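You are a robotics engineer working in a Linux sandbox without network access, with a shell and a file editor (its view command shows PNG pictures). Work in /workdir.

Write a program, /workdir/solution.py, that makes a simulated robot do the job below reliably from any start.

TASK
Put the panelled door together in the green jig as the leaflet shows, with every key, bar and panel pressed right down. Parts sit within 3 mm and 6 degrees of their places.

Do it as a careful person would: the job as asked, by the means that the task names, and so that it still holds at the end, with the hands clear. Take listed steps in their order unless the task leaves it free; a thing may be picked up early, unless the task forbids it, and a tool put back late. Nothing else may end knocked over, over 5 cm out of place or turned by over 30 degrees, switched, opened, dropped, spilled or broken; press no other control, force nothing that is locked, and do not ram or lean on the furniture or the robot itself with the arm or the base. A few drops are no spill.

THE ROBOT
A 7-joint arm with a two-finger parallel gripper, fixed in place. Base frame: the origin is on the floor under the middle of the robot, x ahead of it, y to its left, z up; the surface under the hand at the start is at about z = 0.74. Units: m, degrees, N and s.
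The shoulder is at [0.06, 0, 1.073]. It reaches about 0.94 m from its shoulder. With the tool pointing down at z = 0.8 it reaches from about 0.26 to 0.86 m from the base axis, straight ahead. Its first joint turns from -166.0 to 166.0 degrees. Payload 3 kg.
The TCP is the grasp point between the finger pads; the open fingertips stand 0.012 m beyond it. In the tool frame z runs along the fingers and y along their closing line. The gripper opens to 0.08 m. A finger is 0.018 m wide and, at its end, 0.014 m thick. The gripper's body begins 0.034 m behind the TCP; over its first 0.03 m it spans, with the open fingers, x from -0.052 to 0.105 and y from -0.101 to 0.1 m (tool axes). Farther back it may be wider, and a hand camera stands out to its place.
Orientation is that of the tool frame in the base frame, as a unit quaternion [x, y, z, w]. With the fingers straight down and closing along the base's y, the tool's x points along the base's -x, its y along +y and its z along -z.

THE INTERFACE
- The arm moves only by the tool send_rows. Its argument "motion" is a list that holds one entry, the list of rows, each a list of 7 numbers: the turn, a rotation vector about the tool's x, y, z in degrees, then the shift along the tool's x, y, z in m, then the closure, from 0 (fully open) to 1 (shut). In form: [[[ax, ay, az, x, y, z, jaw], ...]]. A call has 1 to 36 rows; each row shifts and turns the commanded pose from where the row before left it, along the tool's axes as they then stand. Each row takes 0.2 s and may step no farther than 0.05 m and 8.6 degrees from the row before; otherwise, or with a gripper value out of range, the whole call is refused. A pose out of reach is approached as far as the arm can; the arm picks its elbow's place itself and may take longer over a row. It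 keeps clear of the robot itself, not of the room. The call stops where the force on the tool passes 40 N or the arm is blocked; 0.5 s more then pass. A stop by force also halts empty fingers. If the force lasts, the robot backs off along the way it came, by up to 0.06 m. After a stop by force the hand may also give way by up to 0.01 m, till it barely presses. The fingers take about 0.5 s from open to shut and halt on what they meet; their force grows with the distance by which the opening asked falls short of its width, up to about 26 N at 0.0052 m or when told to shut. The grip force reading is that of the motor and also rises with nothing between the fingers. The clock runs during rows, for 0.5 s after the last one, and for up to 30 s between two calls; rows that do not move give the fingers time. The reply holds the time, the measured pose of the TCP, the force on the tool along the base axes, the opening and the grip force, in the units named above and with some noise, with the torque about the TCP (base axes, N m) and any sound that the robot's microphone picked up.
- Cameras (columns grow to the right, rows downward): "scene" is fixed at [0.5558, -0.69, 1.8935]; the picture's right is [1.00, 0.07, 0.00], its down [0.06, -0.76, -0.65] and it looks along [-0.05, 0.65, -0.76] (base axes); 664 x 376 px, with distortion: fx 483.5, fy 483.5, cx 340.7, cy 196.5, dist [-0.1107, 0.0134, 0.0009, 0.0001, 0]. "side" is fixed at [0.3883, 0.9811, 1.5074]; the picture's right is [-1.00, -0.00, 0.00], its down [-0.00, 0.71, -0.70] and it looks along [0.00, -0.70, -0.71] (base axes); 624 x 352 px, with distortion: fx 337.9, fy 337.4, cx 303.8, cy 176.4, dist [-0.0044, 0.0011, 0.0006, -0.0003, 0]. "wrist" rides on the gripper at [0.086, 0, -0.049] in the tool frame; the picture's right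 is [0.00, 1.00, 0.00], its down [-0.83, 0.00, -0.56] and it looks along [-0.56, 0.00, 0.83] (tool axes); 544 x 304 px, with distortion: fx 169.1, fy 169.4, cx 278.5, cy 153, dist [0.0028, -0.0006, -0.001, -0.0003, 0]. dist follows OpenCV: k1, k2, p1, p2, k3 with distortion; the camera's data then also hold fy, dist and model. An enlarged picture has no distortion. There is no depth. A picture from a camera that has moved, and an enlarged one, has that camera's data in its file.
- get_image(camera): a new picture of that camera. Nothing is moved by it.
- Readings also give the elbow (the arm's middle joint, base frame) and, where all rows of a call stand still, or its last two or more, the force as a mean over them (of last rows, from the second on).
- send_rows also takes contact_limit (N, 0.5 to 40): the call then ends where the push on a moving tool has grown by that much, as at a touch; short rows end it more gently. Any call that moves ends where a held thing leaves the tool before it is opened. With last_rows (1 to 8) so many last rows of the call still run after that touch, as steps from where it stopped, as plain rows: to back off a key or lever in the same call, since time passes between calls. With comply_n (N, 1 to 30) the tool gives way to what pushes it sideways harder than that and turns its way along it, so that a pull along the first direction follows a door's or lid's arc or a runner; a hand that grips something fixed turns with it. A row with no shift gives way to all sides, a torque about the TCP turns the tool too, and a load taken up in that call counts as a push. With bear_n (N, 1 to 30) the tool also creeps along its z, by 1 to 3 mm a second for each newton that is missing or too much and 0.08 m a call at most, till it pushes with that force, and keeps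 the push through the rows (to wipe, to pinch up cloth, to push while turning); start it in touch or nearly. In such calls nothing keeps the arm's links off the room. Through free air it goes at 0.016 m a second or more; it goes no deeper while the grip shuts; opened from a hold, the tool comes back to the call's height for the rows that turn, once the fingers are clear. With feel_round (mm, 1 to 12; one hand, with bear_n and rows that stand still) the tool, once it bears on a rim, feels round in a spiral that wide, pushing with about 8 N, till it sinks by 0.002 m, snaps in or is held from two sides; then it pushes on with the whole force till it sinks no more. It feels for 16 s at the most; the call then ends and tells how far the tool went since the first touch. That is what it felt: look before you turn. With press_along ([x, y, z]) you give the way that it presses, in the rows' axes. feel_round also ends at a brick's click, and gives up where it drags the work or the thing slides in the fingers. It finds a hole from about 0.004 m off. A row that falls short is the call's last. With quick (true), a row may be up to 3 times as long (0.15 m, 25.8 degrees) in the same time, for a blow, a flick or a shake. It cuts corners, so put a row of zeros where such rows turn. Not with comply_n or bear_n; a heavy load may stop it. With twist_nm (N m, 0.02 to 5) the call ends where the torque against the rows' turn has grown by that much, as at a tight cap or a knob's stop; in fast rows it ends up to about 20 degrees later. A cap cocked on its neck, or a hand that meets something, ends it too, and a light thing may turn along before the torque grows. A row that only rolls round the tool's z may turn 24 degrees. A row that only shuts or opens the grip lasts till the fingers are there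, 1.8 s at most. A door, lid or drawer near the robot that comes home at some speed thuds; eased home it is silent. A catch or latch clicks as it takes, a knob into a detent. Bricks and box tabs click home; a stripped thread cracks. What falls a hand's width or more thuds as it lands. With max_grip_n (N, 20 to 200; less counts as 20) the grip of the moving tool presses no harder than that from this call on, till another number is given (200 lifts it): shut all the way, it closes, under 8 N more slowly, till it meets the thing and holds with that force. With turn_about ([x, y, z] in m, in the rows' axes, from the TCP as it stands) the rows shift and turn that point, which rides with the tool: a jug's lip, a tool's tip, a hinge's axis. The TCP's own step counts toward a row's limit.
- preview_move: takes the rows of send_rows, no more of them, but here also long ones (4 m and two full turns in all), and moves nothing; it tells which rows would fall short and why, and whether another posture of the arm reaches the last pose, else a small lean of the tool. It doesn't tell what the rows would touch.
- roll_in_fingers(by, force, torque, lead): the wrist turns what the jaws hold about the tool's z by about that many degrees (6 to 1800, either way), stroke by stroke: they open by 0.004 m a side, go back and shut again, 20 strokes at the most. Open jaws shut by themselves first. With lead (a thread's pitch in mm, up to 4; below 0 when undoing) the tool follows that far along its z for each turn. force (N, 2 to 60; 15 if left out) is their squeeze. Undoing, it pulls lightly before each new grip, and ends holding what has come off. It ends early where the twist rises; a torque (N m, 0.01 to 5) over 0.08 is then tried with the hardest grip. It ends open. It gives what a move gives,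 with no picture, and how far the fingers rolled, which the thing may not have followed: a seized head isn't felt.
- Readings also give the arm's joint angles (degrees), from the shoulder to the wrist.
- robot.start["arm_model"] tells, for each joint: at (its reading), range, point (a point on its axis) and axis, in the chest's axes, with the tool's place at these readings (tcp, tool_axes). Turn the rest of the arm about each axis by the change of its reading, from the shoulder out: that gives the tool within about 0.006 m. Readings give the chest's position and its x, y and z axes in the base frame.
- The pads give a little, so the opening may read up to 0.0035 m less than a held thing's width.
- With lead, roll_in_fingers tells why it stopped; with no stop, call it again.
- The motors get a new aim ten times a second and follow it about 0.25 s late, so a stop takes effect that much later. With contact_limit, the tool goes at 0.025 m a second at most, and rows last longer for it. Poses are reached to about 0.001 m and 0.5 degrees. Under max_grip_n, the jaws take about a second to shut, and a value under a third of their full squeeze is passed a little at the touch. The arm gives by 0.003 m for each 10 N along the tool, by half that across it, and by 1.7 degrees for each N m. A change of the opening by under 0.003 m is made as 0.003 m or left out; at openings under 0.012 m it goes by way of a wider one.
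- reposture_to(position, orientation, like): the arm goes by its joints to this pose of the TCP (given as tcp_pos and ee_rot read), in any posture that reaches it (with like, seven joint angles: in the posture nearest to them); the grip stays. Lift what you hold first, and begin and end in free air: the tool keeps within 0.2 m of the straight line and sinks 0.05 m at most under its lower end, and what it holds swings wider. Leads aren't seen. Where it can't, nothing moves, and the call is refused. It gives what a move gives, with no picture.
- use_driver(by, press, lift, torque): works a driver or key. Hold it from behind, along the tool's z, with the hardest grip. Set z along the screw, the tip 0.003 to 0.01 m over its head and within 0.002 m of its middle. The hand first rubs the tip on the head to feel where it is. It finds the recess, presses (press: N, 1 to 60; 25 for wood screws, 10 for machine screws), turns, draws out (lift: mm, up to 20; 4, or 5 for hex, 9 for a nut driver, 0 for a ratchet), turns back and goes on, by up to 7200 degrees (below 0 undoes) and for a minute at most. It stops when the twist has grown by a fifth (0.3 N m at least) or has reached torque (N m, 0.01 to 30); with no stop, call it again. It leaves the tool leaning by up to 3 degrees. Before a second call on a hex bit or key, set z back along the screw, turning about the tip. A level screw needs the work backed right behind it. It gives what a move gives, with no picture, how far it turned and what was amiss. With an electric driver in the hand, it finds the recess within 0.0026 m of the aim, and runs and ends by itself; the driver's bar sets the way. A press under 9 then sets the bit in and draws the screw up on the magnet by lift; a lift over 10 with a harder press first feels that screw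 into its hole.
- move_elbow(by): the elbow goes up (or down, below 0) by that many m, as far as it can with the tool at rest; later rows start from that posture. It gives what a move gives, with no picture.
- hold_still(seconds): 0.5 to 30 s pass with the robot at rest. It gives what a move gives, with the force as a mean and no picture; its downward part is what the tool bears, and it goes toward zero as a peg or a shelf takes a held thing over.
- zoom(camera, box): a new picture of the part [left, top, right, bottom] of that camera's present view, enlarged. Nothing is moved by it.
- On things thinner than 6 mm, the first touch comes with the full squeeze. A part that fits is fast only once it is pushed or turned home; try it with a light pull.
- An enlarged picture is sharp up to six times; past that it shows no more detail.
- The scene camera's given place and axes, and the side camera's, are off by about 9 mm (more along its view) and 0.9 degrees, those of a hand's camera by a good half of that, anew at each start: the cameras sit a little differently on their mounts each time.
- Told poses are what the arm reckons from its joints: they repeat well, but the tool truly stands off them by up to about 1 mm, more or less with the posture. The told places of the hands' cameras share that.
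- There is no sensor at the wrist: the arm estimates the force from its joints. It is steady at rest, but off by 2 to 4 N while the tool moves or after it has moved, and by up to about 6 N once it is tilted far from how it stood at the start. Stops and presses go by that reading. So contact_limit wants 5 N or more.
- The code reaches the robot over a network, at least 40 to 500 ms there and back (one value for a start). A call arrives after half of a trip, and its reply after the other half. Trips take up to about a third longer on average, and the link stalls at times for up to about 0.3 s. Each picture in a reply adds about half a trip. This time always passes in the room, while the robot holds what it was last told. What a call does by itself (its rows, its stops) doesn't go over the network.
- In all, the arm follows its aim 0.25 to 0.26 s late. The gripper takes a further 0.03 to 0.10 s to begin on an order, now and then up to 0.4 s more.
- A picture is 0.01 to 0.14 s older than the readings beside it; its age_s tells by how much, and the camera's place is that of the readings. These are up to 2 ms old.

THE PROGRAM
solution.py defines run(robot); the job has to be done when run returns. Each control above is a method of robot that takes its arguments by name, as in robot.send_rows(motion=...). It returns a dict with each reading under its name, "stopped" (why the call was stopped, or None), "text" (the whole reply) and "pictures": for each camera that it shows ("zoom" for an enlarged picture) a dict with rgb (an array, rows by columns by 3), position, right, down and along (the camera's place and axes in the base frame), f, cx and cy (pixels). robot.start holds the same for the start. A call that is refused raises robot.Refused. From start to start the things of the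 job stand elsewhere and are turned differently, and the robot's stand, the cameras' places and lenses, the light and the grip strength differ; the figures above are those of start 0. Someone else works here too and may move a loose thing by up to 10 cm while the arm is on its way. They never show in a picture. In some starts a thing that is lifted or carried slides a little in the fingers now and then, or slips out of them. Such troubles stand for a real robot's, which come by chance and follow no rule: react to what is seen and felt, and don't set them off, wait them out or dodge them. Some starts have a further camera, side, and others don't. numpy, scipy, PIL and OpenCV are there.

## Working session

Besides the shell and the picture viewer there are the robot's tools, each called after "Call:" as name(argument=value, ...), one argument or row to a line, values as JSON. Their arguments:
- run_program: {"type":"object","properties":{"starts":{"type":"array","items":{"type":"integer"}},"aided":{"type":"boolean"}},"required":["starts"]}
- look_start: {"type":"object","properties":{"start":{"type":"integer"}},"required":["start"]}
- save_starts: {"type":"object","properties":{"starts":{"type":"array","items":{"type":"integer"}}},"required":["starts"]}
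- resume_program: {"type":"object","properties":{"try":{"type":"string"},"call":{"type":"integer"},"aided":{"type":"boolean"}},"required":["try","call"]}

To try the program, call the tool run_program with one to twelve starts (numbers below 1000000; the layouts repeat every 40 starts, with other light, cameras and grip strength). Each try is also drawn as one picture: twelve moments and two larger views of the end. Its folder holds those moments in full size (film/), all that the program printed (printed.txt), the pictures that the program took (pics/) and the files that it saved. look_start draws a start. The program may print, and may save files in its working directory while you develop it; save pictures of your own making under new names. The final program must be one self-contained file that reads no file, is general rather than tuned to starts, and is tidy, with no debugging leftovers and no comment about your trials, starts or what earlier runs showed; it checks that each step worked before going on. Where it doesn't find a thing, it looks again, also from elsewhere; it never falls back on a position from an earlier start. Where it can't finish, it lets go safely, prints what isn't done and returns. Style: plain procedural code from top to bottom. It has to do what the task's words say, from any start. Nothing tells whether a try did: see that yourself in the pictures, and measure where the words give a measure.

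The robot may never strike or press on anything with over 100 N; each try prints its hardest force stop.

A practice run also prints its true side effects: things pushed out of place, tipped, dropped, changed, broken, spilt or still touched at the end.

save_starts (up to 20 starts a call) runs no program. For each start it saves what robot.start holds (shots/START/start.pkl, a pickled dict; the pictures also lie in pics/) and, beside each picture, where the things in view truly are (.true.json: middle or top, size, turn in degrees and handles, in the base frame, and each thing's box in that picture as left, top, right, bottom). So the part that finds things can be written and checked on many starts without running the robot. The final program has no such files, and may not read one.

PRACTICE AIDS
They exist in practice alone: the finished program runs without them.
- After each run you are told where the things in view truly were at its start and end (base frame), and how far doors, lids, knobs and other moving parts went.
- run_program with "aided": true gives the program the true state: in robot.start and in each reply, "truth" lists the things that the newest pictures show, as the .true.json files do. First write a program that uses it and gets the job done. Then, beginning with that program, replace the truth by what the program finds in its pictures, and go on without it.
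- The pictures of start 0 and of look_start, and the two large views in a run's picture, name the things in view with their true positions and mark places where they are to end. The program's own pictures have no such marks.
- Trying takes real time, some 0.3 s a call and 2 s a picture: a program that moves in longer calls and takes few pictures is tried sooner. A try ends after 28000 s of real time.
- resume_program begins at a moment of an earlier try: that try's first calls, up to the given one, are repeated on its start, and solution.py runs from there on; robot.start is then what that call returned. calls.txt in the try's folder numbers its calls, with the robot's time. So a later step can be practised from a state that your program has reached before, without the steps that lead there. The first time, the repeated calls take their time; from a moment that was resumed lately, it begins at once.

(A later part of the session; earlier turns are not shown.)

```bash
cd /workdir; grep -E " T |shot|STOP|Trace|TEXT|rub|first" runs/034_start39/dbg.txt | sed 's/b(-36 0 z5-28 t4)/A/' | cut -c1-150
```

```text
22|v4 first 11.67
23|v4 rub 1.20 [ 0.32 -0.12  1.83] over 0.17 [ 0.2 -1.4  7. ] None
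24|v4 rub 1.80 [-0.2  0.  -2.7] over -2.53 [-0.1 -2.5  7.8] None
32|v5 T over [36.7 -0.1 30. ] [ 0.2 -0.4  0. ]  b(-37 1 z5-28 t4) b(37 0 z12-26 t0)
34|v5 T down [37.  -0.1 28.9] [ 0.2 -0.5 -0.4]  b(-37 1 z5-28 t4) b(37 0 z12-26 t0)
36|v5 T down [36.9  0.  27.8] [ 0.3 -0.8 -0.1]  b(-37 1 z5-28 t4) b(37 0 z12-26 t0)
38|v5 T down [36.7 -0.1 27. ] [ 0.3 -0.4  2. ]  b(-37 1 z5-28 t4) b(37 0 z12-26 t0)
40|v5 T down [36.8 -0.1 27. ] [-0.6 -0.9  4.6]  b(-37 1 z5-28 t4) b(37 0 z12-26 t0)
42|v5 T down [36.9  0.  26.9] [-1.3 -1.3  6.6]  b(-37 1 z5-28 t4) b(37 0 z12-26 t0)
44|v5 T down [37.   0.2 26.5] [-1.8 -1.4  7.8]  b(-37 1 z5-28 t4) b(37 0 z12-25 t0)
46|v5 T down [37.1  0.6 25.3] [-2.1 -1.6  8.3]  b(-37 1 z5-28 t4) b(38 1 z11-24 t0)
48|v5 T down [37.   0.7 24.7] [-1.6 -0.3  8.6]  b(-37 1 z5-28 t4) b(37 2 z10-23 t0)
50|v5 T down [37.5 -0.1 19.4] [-0.1 -0.3  0.8]  s(1 -83 z0-20 t3) b(-37 1 z6-19 t0) b(38 1 z5-18 t0)
52|v5 T down [37.5  0.  19.3] [-0.5  0.   3. ]  s(1 -83 z0-20 t3) b(-36 1 z6-19 t0) b(38 1 z5-18 t0)
54|v5 T down [37.5  0.1 19.3] [-2.1 -0.8  7.7]  s(1 -83 z0-20 t3) b(-36 1 z6-19 t0) b(37 2 z5-18 t0)
56|v5 T down [37.5  0.2 19.3] [-2.9 -1.3  9.9]  s(1 -83 z0-20 t3) b(-36 1 z6-19 t0) b(37 2 z5-18 t0)
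58|v5 T down [37.6  0.3 19.3] [-4.  -1.9 12.3]  s(1 -83 z0-20 t3) b(-36 1 z6-19 t0) b(37 2 z5-18 t0)
60|v5 T down [37.7  0.4 19.3] [-4.8 -2.3 14.6]  s(1 -83 z0-20 t3) b(-36 1 z6-19 t0) b(37 2 z5-18 t0)
62|v5 T down [37.6  0.4 19.3] [-3.4 -3.2 16.4]  s(1 -83 z0-20 t3) b(-36 1 z6-19 t0) b(37 2 z5-18 t0)
64|v5 T down [37.6  0.4 19.2] [-4.3 -3.7 18.6]  s(1 -83 z0-20 t3) b(-36 1 z6-19 t0) b(37 2 z5-18 t0)
66|v5 T down [37.4  0.4 19.4] [-6.  -4.5 23.3]  s(2 -83 z0-20 t3) b(-36 1 z6-19 t0) b(37 2 z5-18 t0)
68|v5 T down [37.4  0.4 19.4] [-6.9 -4.9 25.5]  s(2 -83 z0-20 t3) b(-36 1 z6-19 t0) b(37 2 z5-18 t0)
70|v5 T down [37.4  0.6 19.4] [-7.6 -5.2 27.8]  s(2 -83 z0-20 t3) b(-36 1 z6-19 t0) b(37 2 z5-18 t0)
72|v5 T down [37.5  0.6 19.4] [-8.4 -5.7 30.1]  s(2 -83 z0-20 t3) b(-36 1 z6-19 t0) b(37 2 z5-18 t0)
74|v5 T up [37.5  0.6 19.4] [-6.9 -5.  25.6]  s(2 -83 z0-20 t3) b(-36 1 z6-19 t0) b(37 2 z5-18 t0)
76|v5 T up [37.5  0.6 19.4] [-2.7 -1.7 18. ]  s(2 -83 z0-20 t3) b(-36 1 z6-19 t0) b(38 2 z5-18 t0)
78|v5 T up [37.5  0.6 19.5] [-0.2 -0.4 11.2]  s(2 -83 z0-20 t3) b(-36 1 z6-19 t0) b(37 2 z5-18 t0)
80|v5 T up [37.4  0.6 19.5] [ 0.6 -1.1  5.1]  s(2 -83 z0-20 t3) b(-36 1 z6-19 t0) b(37 2 z5-18 t0)
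82|v5 T up [37.3  0.3 19.6] [-0.2 -0.2  0.5]  s(1 -83 z0-20 t3) b(-36 1 z6-19 t0) b(37 2 z5-18 t0)
84|v5 T up [37.3  0.  22.2] [-0.2 -0.9 -0.2]  s(1 -83 z0-19 t2) b(-36 1 z6-23 t2) b(37 2 z5-21 t1)
86|v5 T end [37.3  0.1 38.2] [-0.4 -1.2 -0.7]  b(-37 1 z5-27 t3) b(38 1 z5-26 t3)
```

```bash
cd /workdir && ls && wc -l src/*.py && cat build.sh resume.sh && cat src/00_head.py src/70_handle.py
```

```text
build.sh
dev
pics
resume.sh
runs
shots
solution.py
src
start0
   49 src/00_head.py
  162 src/10_geom.py
   41 src/20_models.py
  134 src/30_arm.py
  226 src/40_vision.py
   66 src/45_travel.py
  112 src/50_jig.py
  188 src/60_find.py
  122 src/65_plan.py
  274 src/70_handle.py
   71 src/90_run.py
 1445 total
#!/bin/bash
cd /workdir
if [ "$1" = final ]; then cat src/*.py | grep -v '#dev$' > solution.py; else cat src/*.py $1 dev/tail_dbg.py > solution.py; fi
python -c "import ast;ast.parse(open('solution.py').read())"; wc -l solution.py
#!/bin/bash
# usage: resume.sh TRY CALL [python statement]
cd /workdir
printf "\n\ndef run(robot):\n    resume(robot, '$1', $2)\n    ${3:-assemble()}\n" > /tmp/tail_resume.py
./build.sh /tmp/tail_resume.py
"""Puts the panelled door together in the green jig.

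Lengths are in mm and angles in degrees. Poses are 4 x 4 matrices in the base frame.
A part's frame lies in the middle of its underside, x along its length.
The jig's frame lies in the middle of its green face, x along it and y away from the robot.
"""
import itertools

import cv2
import numpy as np
from scipy.optimize import least_squares
from scipy.spatial import cKDTree
from scipy.spatial.transform import Rotation

TABLE_HEIGHT, MAT_HEIGHT, JIG_HEIGHT = 740, 748, 754   # first guesses; the pictures refine them

CLEAR_HEIGHT = 792                                       # over everything that lies on the table

# symmetry: the turn after which a part looks the same; tint: weights on log red, green and blue that bring out
# its wood; face: the height of its widest face; glimpse: the least agreement of edges and contrast of colour in a
# wide view; sure: the least agreement in close views; grips: x, y and heading of the hand on it; tips: how high
# over its underside the fingertips go; width: between the fingers; entry: how far it sinks into its seat; short:
# how far short of that it is let go; push: how hard it is then pressed down, in N,
# after a first light press, which is all that a panel's narrow ledges bear.
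MAPLE, OAK, WALNUT = (1, 0, 0), (0.3, 1, -1), (3, -3, 0)
MEMBER = dict(count=2, symmetry=360, tint=MAPLE, face=18, glimpse=(0.45, 0.2), sure=0.55, tips=7, width=36, short=-1, push=20)
BAR = dict(symmetry=180, tint=MAPLE, glimpse=(0.25, 0.25), sure=0.5, width=12, entry=13, short=9, push=30)
PANEL = dict(symmetry=90, face=4, glimpse=(0.45, 0.4), sure=0.45, grips=[(0, 0, 0), (0, 0, 90)], tips=12.5, width=34, entry=13,
             short=4, push=0)
KIT = {'stile': dict(MEMBER, entry=9.5, grips=[(x, -2, 0) for x in (0, 14, -14, 60, -60)]),
       'rail': dict(MEMBER, entry=18, grips=[(x, -2, 0) for x in (15, -15, 35, -35)]),
       'key': dict(count=4, symmetry=180, tint=WALNUT, face=14, glimpse=(0, 0.4), sure=0.45, grips=[(0, 0, 90)], tips=14.5,
                   width=24, entry=13, short=-1, push=22),
       'middle bar': dict(BAR, count=1, face=17, tips=7, grips=[(x, 0, 0) for x in (0, 15, -15, 60, -60)]),
       'cross bar': dict(BAR, count=2, face=12, tips=2.5, grips=[(x, 0, 0) for x in (19, -19, 40, -40)]),
       'oak panel': dict(PANEL, count=2, tint=OAK),
       'walnut panel': dict(PANEL, count=4, tint=WALNUT)}

# The leaflet's steps: each part with its place and heading in the jig.
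STEPS = ([('stile', (0, 84, 0), 180), ('stile', (0, -84, 0), 0), ('rail', (121, 0, 0), 90), ('rail', (-121, 0, 0), -90)]
         + [('key', (122 * x, 85 * y, 5), -45 * x * y) for y in (1, -1) for x in (1, -1)]
         + [('middle bar', (0, 0, 0), 0), ('cross bar', (-37, 0, 5), 90), ('cross bar', (37, 0, 5), 90)]
         + [('oak panel', (0, y, 5), 0) for y in (37, -37)]
         + [('walnut panel', (x, y, 5), 0) for x in (-74, 74) for y in (37, -37)])

arm = {}     # the robot and its latest readings
world = {}   # what is known of the jig and the parts




# ---------------------------------------------------------------- picking up and putting down

def steer(goal, heights, within=0.25):
    """Stops at one height after another over a goal, making up for how the tool stands off, till it is right over it."""
    bias = np.zeros(4)
    for count, height in enumerate(heights):
        spot = lowered(goal, -height)
        if not move(pose(spot[:3, 3] + bias[:3], bias[3]) @ pose(-spot[:3, 3]) @ spot, 5, 2):
            return False
        error = np.r_[(arm['tool'] - spot)[:2, 3], 0, yaw_of(arm['tool'] @ inv(spot))]
        dbg('steer', error)  #dev
        if count and np.abs(error).max() < within:
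            break
        bias -= 0.7 * error
    return True


def feel_down(by, limit, step, up=(0, 0, 1)):
    """Lowers the tool till it has gone so far or meets with so much force; tells whether it met it."""
    T = pose(-by * np.array(up)) @ arm['aim']
    send(rows_between(arm['aim'], T, step), contact_limit=limit)
    arm['aim'] = arm['tool'] if arm['stopped'] else T
    dbg('feel', by, 'short', arm['tool'][2, 3] - T[2, 3], arm['force'], str(arm['stopped'])[:40])  #dev
    return bool(arm['stopped'])


def pick_up(name, T, views, grip, width, play, others):
    """Takes a part by the grip after a last look; tells whether it is in the hand."""
    up = approach(T @ grip)
    fingertips = min(apply(S, model['corners'][0])[:, 2].min() for model, S in fingers_at(T @ grip, width))
    rise = corners_of(name, T)[:, 2].max() - fingertips + 8 if name in ('key', 'oak panel', 'walnut panel') else 19
    jaws(width + 30)
    if not travel(raised(pose(rise * up) @ T @ grip)):
        return False
    view = take('wrist', box_of(name, T, 8), 5)
    T, _ = fit(views + [view], name, T, (1, 1, 1, 2, 2, 2), bodies_of(others))
    agreed = agreement([view], name, T, bodies_of(others))
    dbg('last look', T[:3, 3], lean_of(T), agreed); dbg_draw(view, [(name, T)])  #dev
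    if agreed < 0.25:
        return False
    flat = np.abs(box_of(name, levelled(name, T)) - box_of(name, T)).max() < 1
    T = levelled(name, T) if flat else T
    arm['jaw'] = 1 - (width + play) / 80
    if not steer(pose((rise - 4) * up) @ T @ grip, (3, 0)):
        return False
    feel_down(rise - 4, 8, 3, up)
    if arm['tool'][2, 3] < (T @ grip)[2, 3] + 6.5:
        jaws(0)
    dbg('grip', arm['opening'], untwist(inv(T @ grip) @ arm['tool']), arm['force'])  #dev
    skew = (yaw_of(grip @ pose(yaw=90)) + 45) % 90 - 45 if 'panel' in name else 0
    if arm['jaw'] < 1 or not -3.5 < arm['opening'] - width < 1.5 + abs(skew) / 2:
        let_go(width + play)
        return False
    held = inv(arm['tool']) @ T @ pose(yaw=skew)
    arm['load'] = (name, pose((0, (inv(grip) - held)[1, 3], 0)) @ held)
    arm['width'] = width
    if flat and upright(T) and abs(T[2, 3] - MAT_HEIGHT) < 3:
        world['spots'].append(T[:3, 3])
    return True


def let_go(opening):
    if arm['load']:
        unload()
    jaws(opening)
    move(pose(15 * approach(arm['aim'])) @ arm['aim'], 5)


def look_at_load(points=(), others=()):
    """Finds out how the held part sits in the fingers now; gives the view, or None if the part isn't seen there."""
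    if not arm['load']:
        return None
    name, held = arm['load']
    view = take('wrist', np.vstack([box_of(name, arm['tool'] @ held, 9), *points]), 5)
    T, tool, others = view['tool'] @ held, view['tool'], bodies_of(others)
    fits = []
    for spread, sigma in (((0, 0, 0, 0, 0, 0), (0.5, 0.5, 0.4, 0.5, 0.7, 0.7)), ((0, 0, 9, 0, 12, 0), (0.5, 0.5, 5, 0.5, 5, 0.7)),
                          ((7, 0, 9, 0, 12, 0), (5, 1, 5, 1, 5, 1))):
        fits.append(fit([view], name, search([view], name, T, spread, others, tool), sigma, others, tool, T))
    # One view tells little about distance, so a freer fit has to be clearly better.
    found, agreed = fits[np.argmax([agreed for _, agreed in fits] - np.array([0, 0.12, 0.33]))]
    dbg('load', np.array([f[1] for f in fits]), untwist(inv(tool) @ found @ inv(held))); dbg_draw(view, [(name, found)])  #dev
    if agreed < 0.2:
        return None
    arm['load'] = (name, inv(tool) @ found)
    return view


def put_down(S):
    """Sets the held part down in a pose, by feel."""
    goal = S @ inv(arm['load'][1])
    if travel(raised(goal)) and arm['load']:
        look_at_load()
        name, held = arm['load']
        goal = lowered(goal, corners_of(name, goal @ held)[:, 2].min() - corners_of(name, S)[:, 2].min())
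        if not feel_down(arm['aim'][2, 3] - goal[2, 3] - 5, 8, 5):
            feel_down(6.5, 6, 1.2)
        let_go(arm['width'] + 14)


def put_aside(others):
    """Frees the hand: the held part goes to a free spot, or else straight down."""
    name, held = arm['load']
    for S in resting_places(name, levelled(name, arm['tool'] @ held), others):
        if can_stand(S @ inv(held), arm['width'] + 14, others):
            put_down(S)
            break
    if arm['load']:
        feel_down(120, 7, 2.5)
        let_go(arm['width'] + 8)


# ---------------------------------------------------------------- putting in

def roomiest(name, seat):
    """The pose near a seat that leaves a part the most room to its neighbours as they really sit."""
    if name in ('stile', 'rail'):
        return seat
    points = world['models'][name]['points']
    points = points[points[:, 2] < 6] + (0, 0, 2.5)
    points = points[np.min([distance(m, apply(inv(S) @ seat, points)) for m, S in bodies_of(world['placed'].values())], 0) < 2]

    def squeeze(x):
        moved = apply(seat @ pose((x[0], x[1], 0), x[2]), points)
        gaps = np.min([distance(m, apply(inv(S), moved)) for m, S in bodies_of(world['placed'].values())], 0)
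        return np.r_[np.exp(-gaps), 0.3 * x]

    x = least_squares(squeeze, np.zeros(3), bounds=(-1, 1)).x
    dbg('roomiest', x)  #dev
    return seat @ pose((x[0], x[1], 0), x[2])


def line_up(name, seat):
    """Looks at the held part and the door under it; gives the pose of the seat as seen from here, or None."""
    target = world['jig'] @ seat
    view = look_at_load(box_of(name, target, 15), placed_parts())
    if view is None:
        return None
    load = bodies_of([(name, view['tool'] @ arm['load'][1])])
    C = correction([view], placed_parts(), target, (0.3, 0.3, 0.2, 0.03, 0.03, 0.06), load, reaches=(4, 3, 2))
    dbg('door', untwist(inv(target) @ C @ target)); dbg_draw(view, [(name, load[0][1])] + [(n, C @ S) for n, S in placed_parts()])  #dev
    return C @ target


def rub(height):
    """Bears lightly on a part that has caught on a rim and goes round in growing circles, till the tool is down to a height."""
    angles = np.radians(np.arange(0, 361, 45))
    for radius in (1.2, 1.8, 2.4):
        if arm['tool'][2, 3] > height:
            path = np.pad(radius / 1000 * np.c_[np.cos(angles), np.sin(angles)], ((1, 1), (0, 0)))
            send([[0, 0, 0, x, y, 0, arm['jaw']] for x, y in np.diff(path, axis=0)], bear_n=8)
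            dbg('rub', radius, arm['tool'][:3, 3] - arm['aim'][:3, 3], 'over', arm['tool'][2, 3] - height, arm['force'], arm['stopped'])  #dev
            arm['aim'] = arm['tool']


def lower_in(name, goal):
    """Takes the tool from just over a seat down towards its goal."""
    kit = KIT[name]
    # A rail starts a little outward, so that it slides down between the mitres.
    outward = pose(-1.3 * (goal @ arm['load'][1])[:3, 1] * (name == 'rail'))
    if not steer(lowered(outward @ goal, -kit['entry']), (4.5, 3, 2, 3, 2)):
        return
    if name == 'rail' and not feel_down(arm['tool'][2, 3] - goal[2, 3] - 12.5, 8, 1.5):
        steer(goal, (12, 11.5, 11))
    lowest = goal[2, 3] + kit['short']
    if arm['load']:
        feel_down(arm['tool'][2, 3] - lowest, 10, 1.5)
    dbg('first', arm['tool'][2, 3] - goal[2, 3])  #dev
    if arm['load']:
        rub(lowest + (1.5 if 'bar' in name else 3))
    dbg('left', arm['tool'][2, 3] - goal[2, 3], untwist(inv(goal) @ arm['tool']))  #dev


def entered(name, T, S):
    """Whether a part is far enough in its seat to be pressed home. One end of a bar will do: drawn out, it would lift the frame."""
    off = box_of(name, T) - box_of(name, S)
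    dbg('off', np.abs(off).max(0))  #dev
    sunk = KIT[name]['entry'] - off[:, 2]
    return np.abs(off[::2, :2]).max() < 3 and (sunk.max() > 1 if 'bar' in name else sunk.min() > 4.5)


def put_in(name, seat):
    """Lowers the held part into its seat and lets go of it there; tells whether it went in."""
    kit = KIT[name]
    for _ in range(3):
        roomy = roomiest(name, seat)
        target = world['jig'] @ roomy
        if not arm['load'] or not travel(raised(target @ inv(arm['load'][1]))) or not look_at_load():
            return False
        if not move(lowered(target @ inv(arm['load'][1]), -kit['entry'] - 6), 5, 2):
            return False
        target = line_up(name, roomy)
        if target is None:
            return False
        lower_in(name, target @ inv(arm['load'][1]))
        view = look_at_load(box_of(name, target, 5), placed_parts())
        if not arm['load']:
            return False
        if entered(name, (view or arm)['tool'] @ arm['load'][1], target):
            if 'panel' in name:
                # The fingers open over the frame; within a cell they would wedge and lift it.
                move(lowered(arm['aim'], min(arm['aim'][2, 3] - world['jig'][2, 3] - 33.5, 0)), 2)
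            let_go(kit['width'] + 6)
            return True
        move(lowered(arm['aim'], -kit['entry'] - 4), 4)
        check_door()
    return False


def press_at(spot, headings, spread, push):
    """Bears down on a spot with the fingertips, so far apart; tells whether they get right down to it."""
    spot = spot + (0, 0, 12)
    top = next((hand(spot, h) for h in headings if can_stand(hand(spot, h), spread, [])), None)
    if top is None or not travel(raised(top, 6)):
        return False
    jaws(spread)
    if arm['opening'] > spread + 2:
        let_go(min(arm['opening'] + 10, 80))
        return False
    if not feel_down(arm['tool'][2, 3] - spot[2] - 3.5, 7, 2):
        feel_down(9, 6, 0.7)
    # Heights by touch differ a little from those by sight, alike for all parts.
    usual = np.median(world['touches']) if world['touches'] else 0.4
    dbg('touch', arm['tool'][2, 3] - spot[2])  #dev
    rub(spot[2] + usual + 1.2)
    if push:
        feel_down(arm['tool'][2, 3] - spot[2] + 12, push, 1.5)
    proud = arm['tool'][2, 3] - spot[2]
    move(raised(top, 6), 10)
    dbg('press', proud, usual)  #dev
    down = usual - 3.5 < proud < usual + 2
    world['touches'] += [proud] * bool(down)
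    return down


def press(name, seat):
    """Presses a part down in its seat; tells whether it sits right down."""
    T, push = world['jig'] @ seat, KIT[name]['push']
    end, _, top = world['models'][name]['high']
    bearing = bearing_of(T[:3, 3])
    if 'bar' not in name:
        headings = np.r_[yaw_of(arm['aim'] @ turn((0, 180, 0))), bearing + np.array([0, 90, -90, 180])]
        return press_at(apply(T, (0, 0, top)), headings, 0, push)
    # A bar goes down level under two fingertips. A tight notch rolls the frame up round its end, so each end is
    # then flattened with one fingertip on the bar and one on the frame.
    headings = sorted(yaw_of(T) + np.array([90, -90]), key=lambda h: -np.cos(np.radians(h - bearing - 30)))
    return all([press_at(apply(T, (x, 0, top)), headings, spread, push) for x, spread in ((0, 80), (end - 15, 50), (15 - end, 50))])


def check_door():
    """Looks at the door and notes where the jig, which may slide, and the parts in it stand now."""
    J = world['jig']
    view = view_of(J[:3, 3], box_of('jig', J, 8), itertools.product((230, 270), yaw_of(J) + np.array([90, -90]), (8, 18)))
    if view is None:
        return
    load = bodies_of([(arm['load'][0], view['tool'] @ arm['load'][1])] if arm['load'] else [])
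    for spread in ((5, 5, 0, 0, 0, 1.5), (30, 30, 0, 0, 0, 8)):
        T = search([view], 'jig', J, spread, bodies_of(placed_parts()[1:]) + load, step=1.5)
        parts = bodies_of((name, T @ seat) for name, seat in world['placed'].values())
        T, agreed = fit([view], 'jig', T, (3, 3, 0.01, 0.001, 0.001, 1), parts + load, reaches=(3, 2))
        dbg('jig', agreed, untwist(inv(J) @ T)[[0, 1, 5]])  #dev
        if agreed > (0.4 if load else 0.6):
            world['jig'] = T
            break
    seen = []  #dev
    for step, (name, seat) in world['placed'].items():
        others = bodies_of([('jig', world['jig'])] + [(n, world['jig'] @ S) for n, S in world['placed'].values() if S is not seat])
        drawn = pose(STEPS[step][1], 45 * round(yaw_of(seat) / 45))
        T, agreed = fit([view], name, world['jig'] @ drawn, (0.5, 0.5, 0.01, 0.01, 0.01, 0.5), others + load, reaches=(3, 2))
        world['placed'][step] = (name, inv(world['jig']) @ T if agreed > 0.3 else drawn)
        seen.append(agreed)  #dev
    dbg('parts', np.array(seen)); dbg_draw(view, placed_parts())  #dev
```

```bash
cd /workdir && cat src/90_run.py src/65_plan.py src/30_arm.py
```

```text
# ---------------------------------------------------------------- the job

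def fetch_and_fit(step):
    """One round of work on a step: moves a part into its seat, or nearer to that; tells whether it is in."""
    dbg_snap()  #dev
    name, seat = STEPS[step][0], pose(*STEPS[step][1:])
    found = locate(name)
    if found is None:
        return False
    (T, views), others = found, placed_parts() + world['loose']
    S = min((seat @ pose(yaw=yaw) for yaw in range(0, 360, KIT[name]['symmetry'])),
            key=lambda S: np.abs(box_of(name, T) - box_of(name, world['jig'] @ S)).max())
    if not (entered(name, T, world['jig'] @ S) and press(name, S)):
        fitting = plan_fitting(name, T, seat, others)
        plan = fitting or plan_shifting(name, T, seat, others)
        dbg('plan', 'fit' if fitting else 'shift' if plan else None, plan and untwist(plan[0]), plan and plan[1:3])  #dev
        if plan is None:
            world['loose'].append((name, T))
            return False
        grip, width, play, S = plan
        if not pick_up(name, T, views, grip, width, play, others):
            survey(name, T[:3, 3])
            return False
        if not fitting:
            put_down(S)
        if not (fitting and put_in(name, S) and press(name, S)):
            if arm['load']:
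                put_aside(others)
            world['loose'].insert(0, (name, settled(name, levelled(name, arm['left']))))
            return False
    world['placed'][step] = (name, S)
    check_door()
    return True


def press_all():
    """Presses all parts in the jig once more; one that isn't down counts as loose again."""
    for step, (name, seat) in sorted(world['placed'].items()):
        if not press(name, seat) and not press(name, seat):
            world['loose'].insert(0, (name, world['jig'] @ seat))
            del world['placed'][step]


def steps_left():
    return [step for step in range(len(STEPS)) if step not in world['placed']]


def assemble():
    """Goes through the leaflet's steps till all parts are in and down, or till one has had too many rounds."""
    rounds = np.zeros(len(STEPS))
    while steps_left() and rounds.max() < 10:
        step = steps_left()[0]
        if not rounds[step]: dbg('=====', step, STEPS[step][0])  #dev
        rounds[step] += 1
        if fetch_and_fit(step) and not steps_left():
            dbg('=====', 17, 'final')  #dev
            press_all()


def run(robot):
    wake(robot)
    world.update(models=kit_models(), placed={}, loose=[], absent=[], spots=[], touches=[])
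    if not find_jig():
        print('Not done: the jig was not found, so no part is in it.')
        return
    assemble()
    if steps_left():
        print('Not done:', ', '.join(STEPS[step][0] for step in steps_left()))
    move(raised(arm['aim'], 80))


# ---------------------------------------------------------------- choosing grips

def lowered(T, by):
    return pose((0, 0, -by)) @ T


def corners_of(name, T):
    return apply(T, np.vstack(world['models'][name]['corners']))


def levelled(name, T):
    """A part's pose turned, about its centre, the least way that lays it flat on one of its faces."""
    k = np.abs(T[2, :3]).argmax()
    axis = np.cross(np.eye(3)[k] * np.sign(T[2, k]), T[2, :3])
    return about_centre(name, T, unit(axis) * np.degrees(np.arcsin(np.linalg.norm(axis))))


def upright(T):
    return lean_of(T) < 40


def approach(tool):
    """The steepest way up on which the open fingers slide along what is between them."""
    return unit(np.array([0, 0, 1]) - tool[:3, 1] * tool[2, 1])


def room_round(tool, opening, parts):
    """How near the hand and its fingers come to any of the parts."""
    hand_bodies = [(world['models']['hand'], tool)] + fingers_at(tool, opening)
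    points = [apply(T, np.vstack([model['points'], model['core']])) for model, T in bodies_of(parts)]
    points = np.vstack(points + [np.zeros((1, 3))])
    points = points[np.linalg.norm(points - tool[:3, 3], axis=1) < 200]
    return min(distance(model, apply(inv(T), points)).min(initial=99) for model, T in hand_bodies)


def can_stand(tool, opening, parts):
    """Whether the arm reaches a pose, with the hand clear of the table, the leaflet and the parts."""
    return (corners_of('hand', tool)[:, 2].min() > MAT_HEIGHT + 2 and off_leaflet(swept_points(tool, opening), 8)
            and posture(tool) is not None and room_round(tool, opening, parts) > 0.3)


def plan_fitting(name, T, seat, others):
    """A grip (the tool in the part's frame) that serves both where the part lies and in its seat.

    Gives the grip, the width between the fingers, the play beside them and the seat, or None."""
    kit = KIT[name]
    for play in (10, 5) if upright(T) else ():
        plans = []
        for (x, y, heading), flip in itertools.product(kit['grips'], (0, 180)):
            grip = hand((x, y, kit['tips'] + 12), heading + flip)
            if can_stand(T @ grip, kit['width'] + play, others):
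                for yaw in range(0, 360, kit['symmetry']):
                    put = world['jig'] @ seat @ pose((0, 0, max(kit['short'], 0)), yaw) @ grip
                    if can_stand(put, kit['width'] + 4, placed_parts()):
                        rolls = posture(T @ grip)[6] + 30, posture(put)[6] + 30
                        cost = np.abs(rolls).max() + 0.3 * np.ptp(rolls) + 9 * abs(x) + x
                        plans.append((cost, grip, kit['width'], play, seat @ pose(yaw=yaw)))
        if plans:
            return min(plans, key=lambda plan: plan[0])[1:]
    return None


def lifting_grips(name, T, tilts):
    """Grips, with their widths, by which a part can be lifted however it lies; tilted ones lean on the side away from the camera."""
    model, kit = world['models'][name], KIT[name]
    size = model['high'] - model['low']
    widths = {0: kit['width'], 1: kit['width']} if 'panel' in name else {k: size[k] for k in range(3) if size[k] < 45}
    for tilt, (k, width), sign in itertools.product(tilts, widths.items(), (1, -1)):
        if abs(T[2, k]) < 0.6:
            frame = pose(centre_of(name, T))
            frame[:3, 1] = sign * T[:3, k]
            frame[:3, 2] = approach(frame)
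            frame[:3, 0] = np.cross(frame[:3, 1], frame[:3, 2])
            x, _, z = apply(inv(frame), corners_of(name, T)).T
            tips = max(z.min() + 2.5, z.max() - size[2] + kit['tips'])
            lift = 12 * np.cos(np.radians(tilt)) + 9.5 * np.sin(np.radians(abs(tilt)))
            shift = min(0.7 * x.max(), 9) * (tilt > 30)
            yield inv(T) @ frame @ hand((shift, 0, tips + lift), 0, tilt), width


def tipping_grips(name, T, others):
    """Grips from which a turn of the hand raises a fallen part's top end."""
    for grip, width in lifting_grips(name, T, (46, 42)):
        if (T[2, 2] < -0.7 or grip[2, 2] < -0.4) and can_stand(T @ grip, width + 8, others):
            yield grip, width


def resting_places(name, T, others):
    """Poses of the same lean as T on spots where other parts lay before, and that are free now."""
    spots = sorted(world['spots'], key=lambda spot: abs(np.linalg.norm(spot[:2] - arm['model']['shoulder']) - 540)
                   + 0.2 * np.linalg.norm(spot - T[:3, 3]))
    reach = world['models'][name]['high'][0] + 30
    for spot in spots:
        if all(distance(model, apply(inv(S), spot + (0, 0, 8))) > reach for model, S in bodies_of(others)):
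            for yaw in (0, 45, -45, 90, -90, 135, -135, 180):
                S = pose(yaw=yaw) @ T
                yield pose(spot - (*centre_of(name, S)[:2], corners_of(name, S)[:, 2].min())) @ S


def plan_shifting(name, T, seat, others):
    """A move that stands up a fallen part, or lays a part where it is handier.

    Gives the grip, the width between the fingers, the play beside them and the part's next pose, or None."""
    flat = levelled(name, T)
    for grip, width in tipping_grips(name, T, others) if not upright(T) else ():
        for angle in (84, 78, 72):
            for S in resting_places(name, flat @ grip @ turn((0, -angle, 0)) @ inv(grip), others):
                if can_stand(S @ grip, width + 14, others):
                    return grip, width, 8, S
    handy = (S for S in itertools.islice(resting_places(name, flat, others), 64)
             if (plan_fitting(name, S, seat, others) if upright(S) else any(tipping_grips(name, S, others))))
    places = list(itertools.islice(handy, 16))
    # A panel that is too far off to be gripped square is gripped askew, and turns between the fingers.
    for skew, play in [(0, 8), (0, 4)] + [(skew, 22) for skew in (10, -10, 20, -20, 30, -30) if 'panel' in name]:
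        for grip, width in lifting_grips(name, T, (0, 15, -15, 25, 35, 41, 46)):
            askew = pose(yaw=skew) @ grip
            for S in places if can_stand(T @ askew, width + play, others) else ():
                if can_stand(S @ grip, width + 14, others):
                    return askew, width, play, S
    return None

# ---------------------------------------------------------------- the arm

def note(reply):
    """Keeps the readings of a reply."""
    T = np.eye(4)
    T[:3, :3] = Rotation.from_quat(reply['ee_rot']).as_matrix()
    T[:3, 3] = np.array(reply['tcp_pos']) * 1000
    arm.update(tool=T, joints=np.array(reply['joint angles']), opening=reply['opening'] * 1000,
               force=np.array(reply['contact_force']), stopped=reply['stopped'])
    arm['text'] = reply['text']  #dev
    if arm['load'] and arm['opening'] < arm['width'] - 5:
        dbg('LOST', arm['load'][0], (inv(world['jig']) @ arm['tool'] @ arm['load'][1])[:3, 3])  #dev
        unload()


def unload():
    """Notes where the held part has left the fingers."""
    arm['left'], arm['load'] = arm['tool'] @ arm['load'][1], None


def hand(at, yaw, tilt=0.0):
    """The tool pointing down, with its camera looking along yaw; a tilt makes it look more steeply."""
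    return pose(at, yaw) @ turn((0, 180 + tilt, 0))


def forward(joints):
    """The tool's pose and its Jacobian (per radian) at these joint angles."""
    model = arm['model']
    turns = Rotation.from_rotvec(model['axis'] * (joints - model['at'])[:, None], degrees=True).as_matrix()
    R, t, axes, points = np.eye(3), model['chest'], [], []
    for Q, axis, point in zip(turns, model['axis'], model['point']):
        axes.append(R @ axis)
        points.append(R @ point + t)
        R, t = R @ Q, t + R @ (point - Q @ point)
    T = np.eye(4)
    T[:3, :3], T[:3, 3] = R @ model['tool_axes'], R @ model['tcp'] + t
    return T, np.hstack([np.cross(axes, T[:3, 3] - points), axes]).T


def solve_joints(T, joints, fixed):
    """Joint angles near these, with one of them kept fixed, that give a tool pose; None if there are none."""
    free, scale = np.arange(7) != fixed, np.array([1, 1, 1, 300, 300, 300])
    for _ in range(25):
        now, jacobian = forward(joints)
        error = scale * np.r_[T[:3, 3] - now[:3, 3], Rotation.from_matrix(T[:3, :3] @ now[:3, :3].T).as_rotvec()]
        if np.linalg.norm(error) < 0.3:
            return joints
        J = jacobian[:, free] * scale[:, None]
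        step = np.degrees(np.linalg.solve(J.T @ J + 30 * np.eye(6), J.T @ error))
        joints[free] += step * min(1, 25 / np.abs(step).max())
    return None


def posture(T):
    """Joint angles that reach a tool pose, or None. The elbow is upright; only for near poses may the forearm roll."""
    bearing, (low, high) = bearing_of(T[:3, 3]), arm['model']['range'].T
    roll = bearing - np.degrees(np.arctan2(-T[0, 1], T[1, 1]))
    seeds = [((0, 15, 0, 115, 0, 55, 0), 2)]
    if np.linalg.norm(T[:2, 3] - 200 * T[:2, 2] - arm['model']['shoulder']) < 350:
        seeds += [((-0.15 * a, 20, 0.25 * a, 155, a, -14, -0.9 * a), 4) for a in (145, -145, 155, -155, 125, -125)]
    for seed, fixed in seeds:
        joints = np.array(seed, float)
        joints[0] += bearing
        joints[6] = (joints[6] + roll + 225) % 360 - 225
        joints = solve_joints(T, joints, fixed)
        if joints is not None and (joints > low + 4).all() and (joints < high - 4).all() and joints[3] > 33:
            return joints
    return None


def bearing_of(point):
    """The heading from the shoulder to a point."""
    return np.degrees(np.arctan2(*(point[:2] - arm['model']['shoulder'])[::-1]))


def rows_between(start, end, step):
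    """Rows that take the tool along a straight line."""
    move = untwist(inv(start) @ end)
    count = int(max(1, np.ceil(np.linalg.norm(move[:3]) / step), np.ceil(np.linalg.norm(move[3:]) / 6)))
    return [[*(move[3:] / count), *(turn(-move[3:] * k / count)[:3, :3] @ move[:3] / count / 1000), arm['jaw']]
            for k in range(count)]


def send(rows, **options):
    for first in range(0, len(rows), 36):
        motion = [[[float(v) for v in row] for row in rows[first:first + 36]]]
        note(arm['robot'].send_rows(motion=motion, **options))
        if arm['stopped']:
            break


def still(count):
    return [[0, 0, 0, 0, 0, 0, arm['jaw']]] * count


def move(T, step=25.0, rest=0):
    """Takes the tool straight to a pose and rests for some rows; tells whether it got there."""
    send(rows_between(arm['aim'], T, step) + still(rest))
    arrived = not arm['stopped'] and np.linalg.norm(arm['tool'][:3, 3] - T[:3, 3]) < 3
    arm['aim'] = T if arrived else arm['tool']
    return arrived


def jaws(opening):
    arm['jaw'] = 1 - opening / 80
    send(still(1))


def swing(T, joints, splits=2):
    """Takes the arm by its joints to a pose, in shorter swings if need be; tells whether it got there."""
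    try:
        note(arm['robot'].reposture_to(position=(T[:3, 3] / 1000).tolist(), like=joints.tolist(),
                                       orientation=Rotation.from_matrix(T[:3, :3]).as_quat().tolist()))
    except arm['robot'].Refused:
        halfway = (arm['joints'] + joints) / 2
        return splits > 0 and swing(forward(halfway)[0], halfway, splits - 1) and swing(T, joints, splits - 1)
    arrived = not arm['stopped'] and np.linalg.norm(arm['tool'][:3, 3] - T[:3, 3]) < 3
    arm['aim'] = T if arrived else arm['tool']
    return arrived


def wake(robot):
    start = robot.start
    model = start['arm_model']
    arm.update(robot=robot, jaw=0.0, load=None, width=0.0, offset=np.zeros(3), model={
        'at': np.array(model['at']), 'range': np.array(model['range']), 'axis': unit(np.array(model['axis'])),
        'point': np.array(model['point']) * 1000, 'tcp': np.array(model['tcp']) * 1000,
        'tool_axes': np.array(model['tool_axes']).T, 'chest': np.array(start['chest position']) * 1000})
    arm['model']['shoulder'] = (arm['model']['chest'] + arm['model']['point'][0])[:2]
    note(start)
    arm['aim'] = arm['tool']
    arm['mount'] = arm['told mount'] = inv(arm['tool']) @ told_pose(start['pictures']['wrist'])
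```

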